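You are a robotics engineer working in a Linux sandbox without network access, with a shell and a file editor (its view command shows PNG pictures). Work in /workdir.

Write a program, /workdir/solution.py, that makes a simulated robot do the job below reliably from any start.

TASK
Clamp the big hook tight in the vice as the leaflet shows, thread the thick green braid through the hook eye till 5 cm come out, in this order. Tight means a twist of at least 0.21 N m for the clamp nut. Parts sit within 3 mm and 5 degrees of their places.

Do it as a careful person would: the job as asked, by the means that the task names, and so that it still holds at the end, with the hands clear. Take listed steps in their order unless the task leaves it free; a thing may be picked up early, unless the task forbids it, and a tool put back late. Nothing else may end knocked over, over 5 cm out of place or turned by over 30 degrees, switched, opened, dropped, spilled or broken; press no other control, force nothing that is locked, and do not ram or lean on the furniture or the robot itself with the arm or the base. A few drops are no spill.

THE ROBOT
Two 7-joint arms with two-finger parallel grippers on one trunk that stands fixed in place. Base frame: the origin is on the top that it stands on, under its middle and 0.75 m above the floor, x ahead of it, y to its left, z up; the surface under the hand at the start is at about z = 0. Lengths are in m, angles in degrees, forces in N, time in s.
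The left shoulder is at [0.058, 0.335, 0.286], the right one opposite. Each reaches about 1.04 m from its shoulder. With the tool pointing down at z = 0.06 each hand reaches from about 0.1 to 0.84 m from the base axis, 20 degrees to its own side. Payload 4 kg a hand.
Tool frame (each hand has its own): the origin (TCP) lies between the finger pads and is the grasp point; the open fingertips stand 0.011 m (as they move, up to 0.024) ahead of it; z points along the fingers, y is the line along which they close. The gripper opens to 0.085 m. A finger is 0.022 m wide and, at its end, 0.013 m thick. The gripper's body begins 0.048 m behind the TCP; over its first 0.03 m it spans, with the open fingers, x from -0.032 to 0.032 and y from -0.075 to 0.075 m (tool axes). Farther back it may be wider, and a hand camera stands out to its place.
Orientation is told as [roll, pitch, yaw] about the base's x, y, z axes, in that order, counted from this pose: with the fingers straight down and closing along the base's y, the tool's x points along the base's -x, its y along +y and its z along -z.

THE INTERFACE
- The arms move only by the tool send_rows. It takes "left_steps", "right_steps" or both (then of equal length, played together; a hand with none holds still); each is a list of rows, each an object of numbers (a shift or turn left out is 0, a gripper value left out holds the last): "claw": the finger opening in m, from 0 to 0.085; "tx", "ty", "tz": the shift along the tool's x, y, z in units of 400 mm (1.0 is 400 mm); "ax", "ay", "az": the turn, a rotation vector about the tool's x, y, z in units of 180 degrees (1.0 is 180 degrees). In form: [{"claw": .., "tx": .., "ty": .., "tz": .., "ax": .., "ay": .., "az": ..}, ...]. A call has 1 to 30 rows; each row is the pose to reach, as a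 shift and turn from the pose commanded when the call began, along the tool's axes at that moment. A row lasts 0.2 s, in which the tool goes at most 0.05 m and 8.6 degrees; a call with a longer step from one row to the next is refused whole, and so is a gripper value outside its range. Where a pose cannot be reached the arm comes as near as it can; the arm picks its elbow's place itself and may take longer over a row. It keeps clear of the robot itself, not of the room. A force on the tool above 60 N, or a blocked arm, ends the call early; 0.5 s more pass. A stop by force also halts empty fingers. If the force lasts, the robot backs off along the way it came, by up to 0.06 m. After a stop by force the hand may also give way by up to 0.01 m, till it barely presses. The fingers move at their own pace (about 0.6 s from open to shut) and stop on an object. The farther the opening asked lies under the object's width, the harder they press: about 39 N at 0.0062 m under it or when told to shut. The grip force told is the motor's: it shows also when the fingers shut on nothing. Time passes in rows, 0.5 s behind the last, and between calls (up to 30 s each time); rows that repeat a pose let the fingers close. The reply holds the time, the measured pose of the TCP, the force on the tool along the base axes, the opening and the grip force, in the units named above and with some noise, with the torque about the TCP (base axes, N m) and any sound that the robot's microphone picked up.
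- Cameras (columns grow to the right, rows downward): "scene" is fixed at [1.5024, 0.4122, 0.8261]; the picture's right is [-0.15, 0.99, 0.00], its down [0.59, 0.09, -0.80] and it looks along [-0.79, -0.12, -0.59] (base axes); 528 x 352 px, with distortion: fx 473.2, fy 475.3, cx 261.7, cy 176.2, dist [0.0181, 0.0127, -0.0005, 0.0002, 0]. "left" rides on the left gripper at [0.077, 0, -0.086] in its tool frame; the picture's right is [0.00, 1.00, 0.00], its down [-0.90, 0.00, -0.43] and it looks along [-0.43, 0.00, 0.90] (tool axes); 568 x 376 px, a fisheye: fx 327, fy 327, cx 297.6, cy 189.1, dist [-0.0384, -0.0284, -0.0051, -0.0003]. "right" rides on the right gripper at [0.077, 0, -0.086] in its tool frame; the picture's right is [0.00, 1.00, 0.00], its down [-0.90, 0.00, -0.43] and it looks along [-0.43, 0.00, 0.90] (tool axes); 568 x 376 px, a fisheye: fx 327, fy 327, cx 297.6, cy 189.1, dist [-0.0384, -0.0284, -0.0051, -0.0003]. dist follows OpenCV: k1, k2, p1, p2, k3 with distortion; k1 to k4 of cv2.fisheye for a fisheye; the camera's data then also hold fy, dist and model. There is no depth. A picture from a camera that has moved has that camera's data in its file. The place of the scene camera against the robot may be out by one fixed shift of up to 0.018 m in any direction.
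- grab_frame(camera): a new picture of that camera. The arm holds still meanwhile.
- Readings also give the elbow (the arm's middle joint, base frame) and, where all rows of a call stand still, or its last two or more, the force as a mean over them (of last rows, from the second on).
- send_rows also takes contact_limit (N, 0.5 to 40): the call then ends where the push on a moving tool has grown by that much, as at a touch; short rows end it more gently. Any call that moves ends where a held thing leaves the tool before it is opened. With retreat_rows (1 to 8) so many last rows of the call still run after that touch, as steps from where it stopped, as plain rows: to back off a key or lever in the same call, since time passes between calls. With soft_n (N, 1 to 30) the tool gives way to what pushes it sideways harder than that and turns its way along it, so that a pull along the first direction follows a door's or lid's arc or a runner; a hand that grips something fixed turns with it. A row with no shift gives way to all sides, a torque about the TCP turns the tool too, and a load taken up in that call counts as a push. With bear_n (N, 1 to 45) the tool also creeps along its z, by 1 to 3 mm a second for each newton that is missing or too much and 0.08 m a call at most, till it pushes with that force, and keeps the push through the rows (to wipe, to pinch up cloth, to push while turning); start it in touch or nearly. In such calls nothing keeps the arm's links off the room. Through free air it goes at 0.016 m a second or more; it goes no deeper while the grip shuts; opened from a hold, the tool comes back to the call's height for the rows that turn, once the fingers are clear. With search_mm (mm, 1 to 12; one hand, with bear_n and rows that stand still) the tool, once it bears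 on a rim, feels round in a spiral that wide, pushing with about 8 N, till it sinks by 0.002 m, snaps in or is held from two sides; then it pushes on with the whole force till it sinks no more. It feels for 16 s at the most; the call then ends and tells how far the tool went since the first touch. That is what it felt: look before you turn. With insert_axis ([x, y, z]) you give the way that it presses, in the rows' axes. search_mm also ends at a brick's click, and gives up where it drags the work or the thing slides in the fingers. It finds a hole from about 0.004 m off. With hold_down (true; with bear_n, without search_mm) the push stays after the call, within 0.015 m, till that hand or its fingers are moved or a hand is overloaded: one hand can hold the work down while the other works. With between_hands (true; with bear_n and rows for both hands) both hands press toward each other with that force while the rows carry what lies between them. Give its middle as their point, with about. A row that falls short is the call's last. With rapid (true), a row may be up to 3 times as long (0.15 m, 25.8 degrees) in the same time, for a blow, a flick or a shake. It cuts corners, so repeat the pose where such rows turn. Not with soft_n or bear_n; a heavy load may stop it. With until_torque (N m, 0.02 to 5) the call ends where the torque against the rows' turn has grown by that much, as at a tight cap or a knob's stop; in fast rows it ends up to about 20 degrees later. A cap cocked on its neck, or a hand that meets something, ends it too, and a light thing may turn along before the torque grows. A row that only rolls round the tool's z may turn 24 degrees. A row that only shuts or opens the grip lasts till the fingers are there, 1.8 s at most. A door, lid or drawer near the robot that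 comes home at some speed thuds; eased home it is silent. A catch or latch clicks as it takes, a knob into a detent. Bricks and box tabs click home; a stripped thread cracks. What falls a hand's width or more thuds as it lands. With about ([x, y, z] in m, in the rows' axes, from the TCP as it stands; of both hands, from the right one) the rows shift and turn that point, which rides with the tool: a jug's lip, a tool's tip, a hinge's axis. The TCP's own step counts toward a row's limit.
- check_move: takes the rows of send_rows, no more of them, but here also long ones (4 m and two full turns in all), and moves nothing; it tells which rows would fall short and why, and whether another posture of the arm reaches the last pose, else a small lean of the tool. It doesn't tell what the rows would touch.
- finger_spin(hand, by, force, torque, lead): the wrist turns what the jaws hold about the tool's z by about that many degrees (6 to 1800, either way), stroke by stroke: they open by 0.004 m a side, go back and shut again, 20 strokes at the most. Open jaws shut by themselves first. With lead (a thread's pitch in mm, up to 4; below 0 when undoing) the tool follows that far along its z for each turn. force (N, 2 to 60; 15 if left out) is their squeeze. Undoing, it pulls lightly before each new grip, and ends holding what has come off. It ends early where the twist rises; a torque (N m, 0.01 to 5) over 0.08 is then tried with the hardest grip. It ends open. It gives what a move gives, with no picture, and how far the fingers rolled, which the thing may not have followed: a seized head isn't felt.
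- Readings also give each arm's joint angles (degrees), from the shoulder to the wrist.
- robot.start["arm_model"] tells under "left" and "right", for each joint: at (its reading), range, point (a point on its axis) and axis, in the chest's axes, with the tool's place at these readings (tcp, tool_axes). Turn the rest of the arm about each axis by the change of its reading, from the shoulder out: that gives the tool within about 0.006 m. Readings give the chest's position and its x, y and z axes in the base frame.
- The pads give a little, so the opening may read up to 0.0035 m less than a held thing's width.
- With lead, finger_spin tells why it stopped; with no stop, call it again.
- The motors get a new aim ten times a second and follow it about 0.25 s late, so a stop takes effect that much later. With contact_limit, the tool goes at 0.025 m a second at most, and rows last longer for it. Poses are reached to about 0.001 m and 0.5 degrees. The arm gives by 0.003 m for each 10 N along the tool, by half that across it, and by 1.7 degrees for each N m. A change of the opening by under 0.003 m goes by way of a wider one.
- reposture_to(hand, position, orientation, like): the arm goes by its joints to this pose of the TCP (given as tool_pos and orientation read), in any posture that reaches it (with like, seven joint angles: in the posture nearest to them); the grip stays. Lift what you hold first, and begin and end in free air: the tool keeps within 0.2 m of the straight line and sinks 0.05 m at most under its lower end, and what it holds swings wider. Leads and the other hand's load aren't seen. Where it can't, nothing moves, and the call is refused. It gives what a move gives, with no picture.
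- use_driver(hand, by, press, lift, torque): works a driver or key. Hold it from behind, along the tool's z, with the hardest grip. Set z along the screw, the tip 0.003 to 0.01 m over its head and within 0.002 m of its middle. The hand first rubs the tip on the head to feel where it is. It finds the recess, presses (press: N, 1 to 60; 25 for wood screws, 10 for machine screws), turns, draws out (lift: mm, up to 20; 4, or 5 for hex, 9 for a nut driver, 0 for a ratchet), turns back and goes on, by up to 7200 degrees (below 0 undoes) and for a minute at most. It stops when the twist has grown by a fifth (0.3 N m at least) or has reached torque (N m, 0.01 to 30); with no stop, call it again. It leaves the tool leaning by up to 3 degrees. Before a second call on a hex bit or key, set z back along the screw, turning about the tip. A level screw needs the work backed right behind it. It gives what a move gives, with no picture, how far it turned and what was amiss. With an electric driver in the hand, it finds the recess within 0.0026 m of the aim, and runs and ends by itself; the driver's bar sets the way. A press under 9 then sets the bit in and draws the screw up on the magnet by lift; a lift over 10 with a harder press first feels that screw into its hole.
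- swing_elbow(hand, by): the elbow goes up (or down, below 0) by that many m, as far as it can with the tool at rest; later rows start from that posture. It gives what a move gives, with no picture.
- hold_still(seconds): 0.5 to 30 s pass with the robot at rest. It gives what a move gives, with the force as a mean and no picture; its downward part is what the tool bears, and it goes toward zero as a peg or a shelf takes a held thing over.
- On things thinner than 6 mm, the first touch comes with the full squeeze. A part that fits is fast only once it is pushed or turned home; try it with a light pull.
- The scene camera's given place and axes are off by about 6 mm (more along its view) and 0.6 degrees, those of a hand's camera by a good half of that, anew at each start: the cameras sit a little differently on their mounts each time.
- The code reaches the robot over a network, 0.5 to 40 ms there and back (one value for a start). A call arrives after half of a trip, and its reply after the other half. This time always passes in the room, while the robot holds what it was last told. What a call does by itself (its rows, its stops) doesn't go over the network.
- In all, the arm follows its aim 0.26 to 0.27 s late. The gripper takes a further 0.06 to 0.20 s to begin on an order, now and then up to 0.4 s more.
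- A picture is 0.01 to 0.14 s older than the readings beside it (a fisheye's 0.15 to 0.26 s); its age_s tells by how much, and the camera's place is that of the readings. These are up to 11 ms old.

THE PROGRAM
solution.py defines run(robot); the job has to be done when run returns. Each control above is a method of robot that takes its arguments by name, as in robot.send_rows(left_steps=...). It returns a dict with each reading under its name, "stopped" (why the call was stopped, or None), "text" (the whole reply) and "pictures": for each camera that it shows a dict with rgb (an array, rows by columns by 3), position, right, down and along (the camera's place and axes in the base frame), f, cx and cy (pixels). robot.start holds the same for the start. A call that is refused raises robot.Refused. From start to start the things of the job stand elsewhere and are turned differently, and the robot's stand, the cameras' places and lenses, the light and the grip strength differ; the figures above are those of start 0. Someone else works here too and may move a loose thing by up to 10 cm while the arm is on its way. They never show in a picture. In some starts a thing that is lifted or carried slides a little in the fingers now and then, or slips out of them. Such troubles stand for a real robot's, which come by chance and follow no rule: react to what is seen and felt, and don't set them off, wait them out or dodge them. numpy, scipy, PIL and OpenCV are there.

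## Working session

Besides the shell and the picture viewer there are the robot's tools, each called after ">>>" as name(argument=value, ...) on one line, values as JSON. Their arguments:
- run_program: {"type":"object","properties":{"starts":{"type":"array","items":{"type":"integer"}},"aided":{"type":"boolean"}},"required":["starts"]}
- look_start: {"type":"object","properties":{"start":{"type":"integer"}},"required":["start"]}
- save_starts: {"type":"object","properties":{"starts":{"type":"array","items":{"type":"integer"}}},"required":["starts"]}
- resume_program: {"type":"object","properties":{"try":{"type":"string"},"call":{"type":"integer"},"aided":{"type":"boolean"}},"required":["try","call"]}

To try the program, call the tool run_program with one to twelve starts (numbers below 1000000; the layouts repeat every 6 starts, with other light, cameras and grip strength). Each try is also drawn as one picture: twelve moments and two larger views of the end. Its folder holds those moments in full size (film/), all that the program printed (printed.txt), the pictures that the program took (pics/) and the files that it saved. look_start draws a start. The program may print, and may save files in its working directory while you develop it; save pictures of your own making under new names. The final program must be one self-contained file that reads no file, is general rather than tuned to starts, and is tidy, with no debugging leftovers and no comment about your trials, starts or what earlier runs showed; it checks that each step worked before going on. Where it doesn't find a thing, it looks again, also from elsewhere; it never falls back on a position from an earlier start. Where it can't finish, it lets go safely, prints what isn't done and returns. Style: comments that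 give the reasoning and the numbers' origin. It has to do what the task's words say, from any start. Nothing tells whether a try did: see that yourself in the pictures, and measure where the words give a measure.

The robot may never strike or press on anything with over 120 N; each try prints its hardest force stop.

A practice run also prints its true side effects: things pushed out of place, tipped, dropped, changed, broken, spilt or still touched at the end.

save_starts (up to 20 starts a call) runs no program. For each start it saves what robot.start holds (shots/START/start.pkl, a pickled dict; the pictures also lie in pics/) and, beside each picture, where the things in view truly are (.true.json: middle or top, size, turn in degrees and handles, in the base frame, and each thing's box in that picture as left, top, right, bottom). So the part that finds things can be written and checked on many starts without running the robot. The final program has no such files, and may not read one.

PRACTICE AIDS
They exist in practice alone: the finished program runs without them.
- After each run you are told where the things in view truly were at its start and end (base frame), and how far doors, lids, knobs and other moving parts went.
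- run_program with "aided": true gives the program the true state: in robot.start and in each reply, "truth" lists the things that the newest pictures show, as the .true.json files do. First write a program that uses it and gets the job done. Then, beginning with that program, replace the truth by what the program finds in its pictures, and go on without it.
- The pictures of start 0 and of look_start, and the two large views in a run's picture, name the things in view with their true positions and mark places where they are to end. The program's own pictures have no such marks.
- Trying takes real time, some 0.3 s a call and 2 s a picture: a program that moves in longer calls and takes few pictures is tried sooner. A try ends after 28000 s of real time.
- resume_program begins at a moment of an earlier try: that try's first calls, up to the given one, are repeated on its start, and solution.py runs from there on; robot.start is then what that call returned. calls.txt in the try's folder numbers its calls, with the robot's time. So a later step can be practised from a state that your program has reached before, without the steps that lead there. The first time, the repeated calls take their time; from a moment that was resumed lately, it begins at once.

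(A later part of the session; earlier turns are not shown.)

>>> run_program(starts=[0,1,2,3,4,5], aided=true)

```text
start 0: the program ran to its end; ended at 11 s after 10 calls; force stops 0; side effects: sea braid is still touched; picture: runs/008_start0/film.png
truly, at the start (base frame, m): big hook middle [0.658, 0.279, 0.023], turned 40.0 degrees; clamp disc middle [0.746, 0.354, 0.015], turned 40.0 degrees; clamp nut middle [0.8, 0.399, 0.019], turned 40.0 degrees; thick green braid middle [0.634, 0.391, 0.012]; hook eye top [0.705, 0.294, 0.023], turned 40.0 degrees; rubber stamp middle [0.431, 0.629, 0.039], turned 135.0 degrees; vice leaflet middle [0.24, 0.184, 0.133], turned 45.0 degrees; lid middle [0.279, 0.633, 0.059], turned 45.0 degrees; batch card middle [0.527, 0.647, 0.0], turned 45.0 degrees; tying vice middle [0.495, 0.177, 0.053], turned 45.0 degrees; kitchen scale middle [0.417, 0.445, 0.009], turned 45.0 degrees; batch card middle [0.601, 0.566, 0.0], turned 49.0 degrees; ink pad middle [0.453, 0.742, 0.008], turned 45.0 degrees; kitchen scale tare button middle [0.517, 0.423, 0.019], slid to -0.0 (shut 0.0, open 0.002); rig tub middle [0.279, 0.633, 0.03], turned 45.0 degrees; ink pad lid middle [0.401, 0.794, 0.016], turned to 180.0 degrees (shut 0.0, open 180.0)
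truly, at the end (base frame, m): big hook middle [0.658, 0.279, 0.023], turned 40.0 degrees; clamp disc middle [0.746, 0.354, 0.015], turned 40.0 degrees; clamp nut middle [0.8, 0.399, 0.019], turned 40.0 degrees; thick green braid middle [0.649, 0.41, 0.041]; hook eye top [0.705, 0.294, 0.023], turned 40.0 degrees; vice parts board middle [0.68, 0.37, 0.011], turned 40.0 degrees; batch card middle [0.601, 0.566, 0.0], turned 49.0 degrees; kitchen scale tare button middle [0.517, 0.423, 0.019], slid to -0.0 (shut 0.0, open 0.002); vice leaflet middle [0.24, 0.184, 0.133], turned 45.0 degrees; tying vice middle [0.495, 0.177, 0.053], turned 45.0 degrees; batch card middle [0.527, 0.647, 0.0], turned 45.0 degrees; kitchen scale middle [0.417, 0.445, 0.009], turned 45.0 degrees; rubber stamp middle [0.431, 0.629, 0.039], turned 135.0 degrees; ink pad middle [0.453, 0.742, 0.008], turned 45.0 degrees
truly, parts that move: kitchen scale tare button slides from 0 (shut) to 2 (open) mm: -0 at the start, -0 to -0 on the way, -0 at the end; ink pad lid turns from 0 (shut) to 180 (open) degrees: 180 at the start, 180 to 180 on the way, 180 at the end
rows left t 4.3 p [0.7246, 0.4624, 0.0883] o [-0.2, 0.0, -140.2] F [0.6, 0.3, -1.2] T [-0.02, 0.03, 0.0] w 0.0129 0.1 q [-13.9, 63.2, -8.4, 41.8, 8.0, 75.4, -31.8] stop None []
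rows left t 5.4 p [0.7237, 0.4633, 0.0411] o [-0.1, 0.1, -140.0] F [0.7, -0.2, 0.3] T [-0.03, -0.01, 0.02] w 0.0129 0.1 q [-14.0, 65.8, -8.0, 44.9, 7.9, 69.7, -32.1] stop None []
still left t 6.6 p [0.7238, 0.4631, 0.0414] o [-0.1, 0.1, -140.0] F [-0.4, -0.4, 0.3] T [0.02, -0.01, 0.01] w 0.0129 0.0 q [-14.0, 65.8, -8.0, 44.9, 7.9, 69.7, -32.1] stop None []
rows left t 7.6 p [0.7238, 0.4631, 0.0413] o [0.3, -0.2, -140.0] F [-0.1, 0.1, 0.7] T [0.01, 0.0, 0.0] w 0.0002 36.5 q [-14.3, 65.8, -8.3, 44.9, 7.6, 69.7, -31.8] stop None []
still left t 8.7 p [0.7238, 0.4631, 0.0414] o [0.3, -0.2, -140.0] F [-0.1, 0.3, 0.4] T [-0.05, -0.01, -0.03] w 0.0002 36.5 q [-14.3, 65.8, -8.3, 44.9, 7.6, 69.7, -31.8] stop None []
rows left t 10.1 p [0.7235, 0.463, 0.1419] o [-0.1, 0.1, -139.9] F [0.1, -0.4, 0.3] T [-0.02, 0.0, -0.01] w 0.0002 36.2 q [-13.6, 60.6, -7.8, 37.5, 6.9, 82.1, -31.3] stop None []
still left t 11.2 p [0.7237, 0.4628, 0.1416] o [0.0, 0.0, -140.0] F [0.2, -1.5, 0.6] T [-0.01, -0.05, 0.02] w 0.0002 36.3 q [-13.6, 60.7, -7.8, 37.4, 6.9, 82.2, -31.2] stop None []
[{'name': 'thick green braid', 'centre': [0.649, 0.41, 0.041], 'corners': [[0.567, 0.369, 0.01], [0.587, 0.348, 0.01], [0.734, 0.475, 0.126], [0.732, 0.479, 0.137]], 'top_z': 0.14}] 0.0015 0.016

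start 1: the program ran to its end; ended at 11 s after 10 calls; force stops 0; side effects: sea braid is still touched; picture: runs/008_start1/film.png
truly, at the start (base frame, m): big hook middle [0.67, 0.288, 0.023], turned 44.0 degrees; clamp disc middle [0.752, 0.368, 0.015], turned 44.0 degrees; clamp nut middle [0.803, 0.417, 0.019], turned 44.0 degrees; thick green braid middle [0.637, 0.397, 0.012]; hook eye top [0.715, 0.305, 0.023], turned 44.0 degrees; kitchen scale middle [0.417, 0.445, 0.009], turned 45.0 degrees; kitchen scale tare button middle [0.517, 0.423, 0.019], slid to -0.0 (shut 0.0, open 0.002); vice leaflet middle [0.227, 0.182, 0.133], turned 38.0 degrees; tying vice middle [0.495, 0.177, 0.053], turned 45.0 degrees; rubber stamp middle [0.431, 0.629, 0.039], turned 135.0 degrees; lid middle [0.279, 0.633, 0.059], turned 45.0 degrees; batch card middle [0.601, 0.566, 0.0], turned 49.0 degrees; rig tub middle [0.279, 0.633, 0.03], turned 45.0 degrees; batch card middle [0.527, 0.647, 0.0], turned 45.0 degrees; vice parts board middle [0.685, 0.38, 0.011], turned 44.0 degrees; ink pad middle [0.453, 0.742, 0.008], turned 45.0 degrees
truly, at the end (base frame, m): big hook middle [0.67, 0.288, 0.023], turned 44.0 degrees; clamp disc middle [0.752, 0.368, 0.015], turned 44.0 degrees; clamp nut middle [0.803, 0.417, 0.019], turned 44.0 degrees; thick green braid middle [0.655, 0.42, 0.042]; hook eye top [0.715, 0.305, 0.023], turned 44.0 degrees; vice parts board middle [0.685, 0.38, 0.011], turned 44.0 degrees; batch card middle [0.601, 0.566, 0.0], turned 49.0 degrees; kitchen scale tare button middle [0.517, 0.423, 0.019], slid to -0.0 (shut 0.0, open 0.002); batch card middle [0.527, 0.647, 0.0], turned 45.0 degrees; vice leaflet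 middle [0.227, 0.182, 0.133], turned 38.0 degrees; tying vice middle [0.495, 0.177, 0.053], turned 45.0 degrees; kitchen scale middle [0.417, 0.445, 0.009], turned 45.0 degrees; rubber stamp middle [0.431, 0.629, 0.039], turned 135.0 degrees; ink pad middle [0.453, 0.742, 0.008], turned 45.0 degrees
truly, parts that move: kitchen scale tare button slides from 0 (shut) to 2 (open) mm: -0 at the start, -0 to -0 on the way, -0 at the end
rows left t 4.1 p [0.7225, 0.476, 0.0906] o [0.0, 0.0, -136.0] F [0.0, -0.7, -0.1] T [0.04, -0.01, 0.02] w 0.0124 0.0 q [-10.4, 62.6, 7.0, 42.0, -6.4, 75.6, -28.8] stop None []
rows left t 5.3 p [0.7202, 0.4749, 0.0399] o [0.1, 0.0, -135.8] F [0.0, 1.3, 0.8] T [-0.03, 0.02, 0.0] w 0.0124 0.1 q [-10.3, 65.2, 6.8, 45.8, -6.7, 69.2, -28.6] stop None []
still left t 6.4 p [0.7202, 0.4751, 0.0402] o [0.1, 0.1, -135.8] F [-0.2, 1.1, 0.4] T [-0.02, 0.02, -0.02] w 0.0124 0.0 q [-10.3, 65.2, 6.8, 45.9, -6.7, 69.1, -28.7] stop None []
rows left t 7.4 p [0.7201, 0.4751, 0.0401] o [0.1, 0.0, -135.8] F [0.3, 0.0, 0.3] T [0.0, 0.02, 0.0] w 0.0006 19.8 q [-10.3, 65.2, 6.8, 45.9, -6.7, 69.1, -28.7] stop None []
still left t 8.5 p [0.7201, 0.475, 0.0401] o [0.1, 0.0, -135.8] F [0.4, 0.7, -0.9] T [0.02, 0.04, -0.02] w 0.0006 19.3 q [-10.3, 65.2, 6.8, 45.9, -6.7, 69.1, -28.7] stop None []
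rows left t 10.0 p [0.7236, 0.4766, 0.1417] o [-0.1, 0.0, -136.3] F [-0.5, 0.5, -1.3] T [-0.02, 0.01, -0.04] w 0.0006 19.5 q [-10.6, 60.8, 7.2, 36.4, -6.2, 83.1, -28.9] stop None []
still left t 11.1 p [0.7233, 0.4766, 0.1412] o [-0.1, 0.0, -136.3] F [-0.4, -0.1, 0.2] T [0.02, 0.0, 0.01] w 0.0006 19.6 q [-10.6, 60.9, 7.2, 36.4, -6.2, 83.1, -28.9] stop None []
[{'name': 'thick green braid', 'centre': [0.655, 0.42, 0.042], 'corners': [[0.747, 0.499, 0.112], [0.574, 0.373, 0.01], [0.596, 0.354, 0.01], [0.747, 0.499, 0.112]], 'top_z': 0.123}] 0.0005 0.016

start 2: the program ran to its end; ended at 11 s after 10 calls; force stops 0; side effects: sea braid is still touched; picture: runs/008_start2/film.png
truly, at the start (base frame, m): big hook middle [0.674, 0.281, 0.023], turned 45.0 degrees; clamp disc middle [0.755, 0.362, 0.015], turned 45.0 degrees; clamp nut middle [0.805, 0.412, 0.019], turned 45.0 degrees; thick green braid middle [0.64, 0.39, 0.012]; hook eye top [0.719, 0.299, 0.023], turned 45.0 degrees; vice leaflet middle [0.241, 0.162, 0.133], turned 46.0 degrees; tying vice middle [0.495, 0.177, 0.053], turned 45.0 degrees; rubber stamp middle [0.431, 0.629, 0.039], turned 135.0 degrees; kitchen scale tare button middle [0.517, 0.423, 0.019], slid to -0.0 (shut 0.0, open 0.002); kitchen scale middle [0.417, 0.445, 0.009], turned 45.0 degrees; lid middle [0.279, 0.633, 0.059], turned 45.0 degrees; batch card middle [0.527, 0.647, 0.0], turned 45.0 degrees; batch card middle [0.601, 0.566, 0.0], turned 49.0 degrees; rig tub middle [0.279, 0.633, 0.03], turned 45.0 degrees; ink pad middle [0.453, 0.742, 0.008], turned 45.0 degrees; ink pad lid middle [0.401, 0.794, 0.016], turned to 180.0 degrees (shut 0.0, open 180.0)
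truly, at the end (base frame, m): big hook middle [0.674, 0.281, 0.023], turned 45.0 degrees; clamp disc middle [0.755, 0.362, 0.015], turned 45.0 degrees; clamp nut middle [0.805, 0.412, 0.019], turned 45.0 degrees; thick green braid middle [0.654, 0.409, 0.04]; hook eye top [0.719, 0.299, 0.023], turned 45.0 degrees; vice parts board middle [0.688, 0.373, 0.011], turned 45.0 degrees; batch card middle [0.601, 0.566, 0.0], turned 49.0 degrees; kitchen scale tare button middle [0.517, 0.423, 0.019], slid to -0.0 (shut 0.0, open 0.002); vice leaflet middle [0.241, 0.162, 0.133], turned 46.0 degrees; batch card middle [0.527, 0.647, 0.0], turned 45.0 degrees; tying vice middle [0.495, 0.177, 0.053], turned 45.0 degrees; kitchen scale middle [0.417, 0.445, 0.009], turned 45.0 degrees; rubber stamp middle [0.431, 0.629, 0.039], turned 135.0 degrees; ink pad middle [0.453, 0.742, 0.008], turned 45.0 degrees
truly, parts that move: kitchen scale tare button slides from 0 (shut) to 2 (open) mm: -0 at the start, -0 to -0 on the way, -0 at the end; ink pad lid turns from 0 (shut) to 180 (open) degrees: 180 at the start, 180 to 180 on the way, 180 at the end
rows left t 4.1 p [0.7238, 0.4705, 0.0849] o [0.0, -0.2, -135.0] F [-0.5, -0.3, 0.8] T [-0.04, 0.0, 0.04] w 0.0117 0.0 q [-11.5, 63.1, 2.1, 41.8, -2.0, 75.2, -32.1] stop None []
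rows left t 5.2 p [0.7243, 0.469, 0.037] o [0.1, 0.1, -135.0] F [1.0, 0.2, 0.1] T [0.02, 0.03, -0.01] w 0.0117 0.1 q [-11.2, 65.8, 2.2, 44.9, -2.2, 69.2, -32.1] stop None []
still left t 6.3 p [0.7241, 0.469, 0.0364] o [0.1, 0.1, -135.0] F [0.7, 0.0, -0.6] T [0.01, -0.01, 0.01] w 0.0117 0.1 q [-11.2, 65.8, 2.2, 45.0, -2.2, 69.1, -32.1] stop None []
rows left t 7.5 p [0.7241, 0.469, 0.0364] o [0.1, 0.1, -135.0] F [-0.2, 0.1, 0.3] T [0.0, -0.01, 0.01] w 0.0 26.3 q [-11.2, 65.8, 2.2, 45.0, -2.2, 69.1, -32.1] stop None []
still left t 8.6 p [0.7241, 0.469, 0.0364] o [0.1, 0.1, -135.0] F [-0.6, -0.2, 0.1] T [-0.01, -0.01, 0.0] w 0.0 26.1 q [-11.2, 65.8, 2.2, 45.0, -2.2, 69.1, -32.1] stop None []
rows left t 10.0 p [0.7234, 0.4696, 0.1348] o [0.1, 0.1, -135.0] F [-0.1, -0.1, -1.3] T [-0.02, 0.01, 0.02] w 0.0 26.4 q [-11.3, 60.5, 2.5, 38.3, -2.2, 81.1, -32.2] stop None []
still left t 11.1 p [0.7235, 0.4695, 0.1348] o [0.1, 0.1, -135.0] F [0.2, -0.6, 0.0] T [0.01, -0.01, -0.01] w 0.0 26.5 q [-11.3, 60.6, 2.5, 38.2, -2.2, 81.2, -32.2] stop None []
[{'name': 'thick green braid', 'centre': [0.654, 0.409, 0.04], 'corners': [[0.746, 0.493, 0.113], [0.575, 0.362, 0.01], [0.596, 0.342, 0.01], [0.746, 0.493, 0.113]], 'top_z': 0.12}] 0.0 0.0115

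start 3: the program ran to its end; ended at 11 s after 10 calls; force stops 0; side effects: sea braid is still touched; picture: runs/008_start3/film.png
truly, at the start (base frame, m): big hook middle [0.659, 0.254, 0.023], turned 44.0 degrees; clamp disc middle [0.742, 0.334, 0.015], turned 44.0 degrees; clamp nut middle [0.792, 0.383, 0.019], turned 44.0 degrees; thick green braid middle [0.627, 0.364, 0.012]; hook eye top [0.704, 0.272, 0.023], turned 44.0 degrees; kitchen scale middle [0.417, 0.445, 0.009], turned 45.0 degrees; kitchen scale tare button middle [0.517, 0.423, 0.019], slid to -0.0 (shut 0.0, open 0.002); vice leaflet middle [0.222, 0.18, 0.133], turned 40.0 degrees; rubber stamp middle [0.431, 0.629, 0.039], turned 135.0 degrees; tying vice middle [0.495, 0.177, 0.053], turned 45.0 degrees; lid middle [0.279, 0.633, 0.059], turned 45.0 degrees; batch card middle [0.601, 0.566, 0.0], turned 49.0 degrees; rig tub middle [0.279, 0.633, 0.03], turned 45.0 degrees; batch card middle [0.527, 0.647, 0.0], turned 45.0 degrees; vice parts board middle [0.675, 0.346, 0.011], turned 44.0 degrees
truly, at the end (base frame, m): big hook middle [0.659, 0.254, 0.023], turned 44.0 degrees; clamp disc middle [0.742, 0.334, 0.015], turned 44.0 degrees; clamp nut middle [0.792, 0.383, 0.019], turned 44.0 degrees; thick green braid middle [0.641, 0.385, 0.04]; hook eye top [0.704, 0.272, 0.023], turned 44.0 degrees; vice parts board middle [0.675, 0.346, 0.011], turned 44.0 degrees; batch card middle [0.601, 0.566, 0.0], turned 49.0 degrees; kitchen scale tare button middle [0.517, 0.423, 0.019], slid to -0.0 (shut 0.0, open 0.002); batch card middle [0.527, 0.647, 0.0], turned 45.0 degrees; kitchen scale middle [0.417, 0.445, 0.009], turned 45.0 degrees; vice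 leaflet middle [0.222, 0.18, 0.133], turned 40.0 degrees; rubber stamp middle [0.431, 0.629, 0.039], turned 135.0 degrees; tying vice middle [0.495, 0.177, 0.053], turned 45.0 degrees; ink pad middle [0.453, 0.742, 0.008], turned 45.0 degrees
truly, parts that move: kitchen scale tare button slides from 0 (shut) to 2 (open) mm: -0 at the start, -0 to -0 on the way, -0 at the end
rows left t 4.2 p [0.7132, 0.4432, 0.0861] o [0.0, 0.0, -136.1] F [0.7, 0.1, -1.0] T [0.0, 0.02, -0.01] w 0.0128 0.1 q [-5.0, 60.2, 13.8, 48.9, -12.5, 72.0, -28.1] stop None []
rows left t 5.3 p [0.7133, 0.4412, 0.036] o [0.0, 0.1, -136.0] F [-0.4, -0.3, 1.0] T [-0.04, 0.03, 0.01] w 0.0128 0.1 q [-4.8, 63.4, 13.3, 51.5, -13.0, 66.2, -27.8] stop None []
still left t 6.5 p [0.7129, 0.4412, 0.0356] o [0.0, 0.1, -136.0] F [0.7, 0.3, 0.0] T [-0.01, 0.0, 0.0] w 0.0128 0.1 q [-4.8, 63.3, 13.3, 51.7, -13.0, 66.1, -27.8] stop None []
rows left t 7.7 p [0.7129, 0.4412, 0.0356] o [0.0, 0.1, -136.0] F [-0.4, -0.2, 0.3] T [-0.03, 0.02, 0.01] w 0.0 30.2 q [-4.8, 63.3, 13.3, 51.7, -13.0, 66.1, -27.8] stop None []
still left t 8.8 p [0.7129, 0.4412, 0.0356] o [0.0, 0.1, -136.0] F [-0.7, -0.3, 0.3] T [0.0, 0.0, 0.03] w 0.0 30.0 q [-4.8, 63.3, 13.3, 51.7, -13.0, 66.1, -27.8] stop None []
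rows left t 10.2 p [0.7099, 0.4426, 0.1344] o [0.0, 0.1, -135.9] F [-0.1, 0.3, -0.4] T [-0.01, 0.0, -0.05] w 0.0 29.6 q [-5.1, 57.0, 13.9, 46.6, -11.8, 77.3, -28.7] stop None []
still left t 11.3 p [0.7103, 0.4423, 0.1347] o [0.0, 0.1, -136.0] F [0.3, -0.1, 0.2] T [0.03, -0.01, 0.01] w 0.0 29.6 q [-5.1, 57.1, 13.9, 46.4, -11.9, 77.5, -28.7] stop None []
[{'name': 'thick green braid', 'centre': [0.641, 0.385, 0.04], 'corners': [[0.733, 0.465, 0.113], [0.561, 0.338, 0.01], [0.583, 0.318, 0.01], [0.733, 0.465, 0.113]], 'top_z': 0.121}] 0.0015 0.0115

start 4: the program ran to its end; ended at 11 s after 10 calls; force stops 0; side effects: none; picture: runs/008_start4/film.png
truly, at the start (base frame, m): big hook middle [0.657, 0.269, 0.023], turned 41.0 degrees; clamp disc middle [0.745, 0.344, 0.015], turned 41.0 degrees; clamp nut middle [0.798, 0.39, 0.019], turned 41.0 degrees; thick green braid middle [0.632, 0.38, 0.012]; hook eye top [0.704, 0.284, 0.023], turned 41.0 degrees; kitchen scale middle [0.417, 0.445, 0.009], turned 45.0 degrees; kitchen scale tare button middle [0.517, 0.423, 0.019], slid to -0.0 (shut 0.0, open 0.002); vice leaflet middle [0.246, 0.169, 0.133], turned 48.0 degrees; rubber stamp middle [0.431, 0.629, 0.039], turned 135.0 degrees; lid middle [0.279, 0.633, 0.059], turned 45.0 degrees; tying vice middle [0.495, 0.177, 0.053], turned 45.0 degrees; rig tub middle [0.279, 0.633, 0.03], turned 45.0 degrees; batch card middle [0.601, 0.566, 0.0], turned 49.0 degrees; batch card middle [0.527, 0.647, 0.0], turned 45.0 degrees; vice parts board middle [0.678, 0.36, 0.011], turned 41.0 degrees; hook box lid middle [0.124, 0.51, 0.029], turned to -0.0 degrees (shut 0.0, open 160.0)
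truly, at the end (base frame, m): big hook middle [0.657, 0.269, 0.023], turned 41.0 degrees; clamp disc middle [0.745, 0.344, 0.015], turned 41.0 degrees; clamp nut middle [0.798, 0.39, 0.019], turned 41.0 degrees; thick green braid middle [0.632, 0.38, 0.012]; hook eye top [0.704, 0.284, 0.023], turned 41.0 degrees; vice parts board middle [0.678, 0.36, 0.011], turned 41.0 degrees; batch card middle [0.601, 0.566, 0.0], turned 49.0 degrees; kitchen scale tare button middle [0.517, 0.423, 0.019], slid to -0.0 (shut 0.0, open 0.002); batch card middle [0.527, 0.647, 0.0], turned 45.0 degrees; vice leaflet middle [0.246, 0.169, 0.133], turned 48.0 degrees; kitchen scale middle [0.417, 0.445, 0.009], turned 45.0 degrees; tying vice middle [0.495, 0.177, 0.053], turned 45.0 degrees; rubber stamp middle [0.431, 0.629, 0.039], turned 135.0 degrees; ink pad middle [0.453, 0.742, 0.008], turned 45.0 degrees
truly, parts that move: kitchen scale tare button slides from 0 (shut) to 2 (open) mm: -0 at the start, -0 to -0 on the way, -0 at the end; hook box lid turns from 0 (shut) to 160 (open) degrees: -0 at the start, -0 to -0 on the way, -0 at the end
rows left t 4.3 p [0.7206, 0.4562, 0.0863] o [0.0, 0.1, -139.3] F [0.0, -0.5, 0.5] T [0.01, 0.0, 0.0] w 0.0119 0.0 q [-11.0, 61.8, -0.2, 44.7, 0.2, 73.5, -29.9] stop None []
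rows left t 5.4 p [0.7251, 0.4524, 0.0363] o [0.0, 0.1, -138.6] F [0.7, -0.4, -0.4] T [0.02, 0.05, 0.01] w 0.0119 0.1 q [-10.5, 65.6, 0.1, 45.7, -0.1, 68.7, -30.9] stop None []
still left t 6.5 p [0.7248, 0.4524, 0.0363] o [0.0, 0.1, -138.6] F [-0.8, -0.8, 0.6] T [-0.02, -0.02, 0.0] w 0.0119 0.2 q [-10.5, 65.5, 0.1, 45.9, -0.1, 68.6, -30.9] stop None []
rows left t 7.7 p [0.7248, 0.4524, 0.0363] o [0.0, 0.1, -138.6] F [-0.2, 0.2, -0.1] T [0.02, 0.01, 0.0] w 0.0019 0.0 q [-10.5, 65.5, 0.1, 45.9, -0.1, 68.6, -30.9] stop None []
still left t 8.8 p [0.7248, 0.4524, 0.0363] o [0.0, 0.1, -138.6] F [-0.1, -0.1, 0.2] T [0.01, -0.01, 0.0] w 0.0019 0.1 q [-10.5, 65.5, 0.1, 45.9, -0.1, 68.6, -30.9] stop None []
rows left t 10.3 p [0.7217, 0.4532, 0.1377] o [0.0, 0.1, -139.1] F [-0.2, 0.4, -0.3] T [-0.02, -0.01, -0.02] w 0.0019 0.1 q [-10.6, 59.6, 0.3, 39.9, -0.2, 80.5, -30.2] stop None []
still left t 11.4 p [0.7217, 0.4531, 0.1373] o [-0.1, 0.0, -139.1] F [-1.1, -0.3, -0.3] T [-0.02, -0.01, -0.02] w 0.0019 0.0 q [-10.5, 59.7, 0.3, 39.8, -0.2, 80.6, -30.2] stop None []
[{'name': 'thick green braid', 'centre': [0.632, 0.38, 0.012], 'corners': [[0.551, 0.335, 0.01], [0.577, 0.313, 0.01], [0.748, 0.473, 0.021], [0.748, 0.473, 0.021]], 'top_z': 0.022}] 0.0022 0.013

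start 5: the program ran to its end; ended at 11 s after 10 calls; force stops 0; side effects: sea braid is still touched; picture: runs/008_start5/film.png
truly, at the start (base frame, m): big hook middle [0.677, 0.264, 0.023], turned 43.0 degrees; clamp disc middle [0.761, 0.344, 0.015], turned 43.0 degrees; clamp nut middle [0.812, 0.392, 0.019], turned 43.0 degrees; thick green braid middle [0.646, 0.374, 0.012]; hook eye top [0.723, 0.281, 0.023], turned 43.0 degrees; lid middle [0.279, 0.633, 0.059], turned 45.0 degrees; vice leaflet middle [0.23, 0.176, 0.133], turned 48.0 degrees; rubber stamp middle [0.431, 0.629, 0.039], turned 135.0 degrees; kitchen scale middle [0.417, 0.445, 0.009], turned 45.0 degrees; tying vice middle [0.495, 0.177, 0.053], turned 45.0 degrees; rig tub middle [0.279, 0.633, 0.03], turned 45.0 degrees; kitchen scale tare button middle [0.517, 0.423, 0.019], slid to -0.0 (shut 0.0, open 0.002); batch card middle [0.527, 0.647, 0.0], turned 45.0 degrees; batch card middle [0.601, 0.566, 0.0], turned 49.0 degrees; ink pad middle [0.453, 0.742, 0.008], turned 45.0 degrees; ink pad lid middle [0.401, 0.794, 0.016], turned to 180.0 degrees (shut 0.0, open 180.0)
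truly, at the end (base frame, m): big hook middle [0.677, 0.264, 0.023], turned 43.0 degrees; clamp disc middle [0.761, 0.344, 0.015], turned 43.0 degrees; clamp nut middle [0.812, 0.392, 0.019], turned 43.0 degrees; thick green braid middle [0.662, 0.397, 0.041]; hook eye top [0.723, 0.281, 0.023], turned 43.0 degrees; vice parts board middle [0.694, 0.356, 0.011], turned 43.0 degrees; batch card middle [0.601, 0.566, 0.0], turned 49.0 degrees; kitchen scale tare button middle [0.517, 0.423, 0.019], slid to -0.0 (shut 0.0, open 0.002); vice leaflet middle [0.23, 0.176, 0.133], turned 48.0 degrees; batch card middle [0.527, 0.647, 0.0], turned 45.0 degrees; tying vice middle [0.495, 0.177, 0.053], turned 45.0 degrees; kitchen scale middle [0.417, 0.445, 0.009], turned 45.0 degrees; rubber stamp middle [0.431, 0.629, 0.039], turned 135.0 degrees; ink pad middle [0.453, 0.742, 0.008], turned 45.0 degrees
truly, parts that move: kitchen scale tare button slides from 0 (shut) to 2 (open) mm: -0 at the start, -0 to -0 on the way, -0 at the end; ink pad lid turns from 0 (shut) to 180 (open) degrees: 180 at the start, 180 to 180 on the way, 180 at the end
rows left t 4.3 p [0.7331, 0.4521, 0.0866] o [-0.2, -0.2, -137.3] F [-0.4, 0.0, 0.0] T [-0.01, 0.01, -0.01] w 0.012 0.0 q [-10.1, 64.4, 0.8, 38.8, -0.7, 77.1, -32.1] stop None []
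rows left t 5.4 p [0.7336, 0.452, 0.0363] o [0.1, 0.1, -136.6] F [-0.3, 0.6, -0.8] T [0.02, 0.03, -0.06] w 0.012 0.1 q [-10.1, 67.1, 1.0, 42.2, -1.0, 70.6, -32.6] stop None []
still left t 6.5 p [0.7333, 0.4521, 0.0361] o [0.1, 0.0, -136.6] F [0.3, 0.3, 0.1] T [0.01, -0.02, 0.0] w 0.012 0.1 q [-10.1, 67.0, 1.0, 42.4, -1.0, 70.6, -32.6] stop None []
rows left t 7.4 p [0.7333, 0.4521, 0.0361] o [0.1, 0.0, -136.6] F [-0.9, -0.3, 0.2] T [0.01, 0.01, -0.01] w 0.0 26.5 q [-10.1, 67.0, 1.0, 42.4, -1.0, 70.6, -32.6] stop None []
still left t 8.5 p [0.7333, 0.4521, 0.0361] o [0.1, 0.0, -136.6] F [0.5, -0.2, -0.4] T [0.01, 0.02, -0.01] w 0.0 27.0 q [-10.1, 67.0, 1.0, 42.4, -1.0, 70.6, -32.6] stop None []
rows left t 10.1 p [0.7325, 0.4516, 0.1386] o [0.1, 0.1, -137.1] F [-0.6, -0.4, 0.1] T [0.01, -0.02, 0.03] w 0.0 26.8 q [-10.0, 61.6, 1.2, 35.4, -1.1, 82.9, -32.2] stop None []
still left t 11.2 p [0.7325, 0.4511, 0.1382] o [0.1, 0.1, -137.1] F [0.1, -0.5, -0.4] T [0.08, 0.03, 0.01] w 0.0 26.6 q [-10.0, 61.7, 1.2, 35.2, -1.1, 83.0, -32.2] stop None []
[{'name': 'thick green braid', 'centre': [0.662, 0.397, 0.041], 'corners': [[0.754, 0.474, 0.12], [0.582, 0.351, 0.01], [0.604, 0.332, 0.01], [0.754, 0.474, 0.12]], 'top_z': 0.123}] 0.001 0.013
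```

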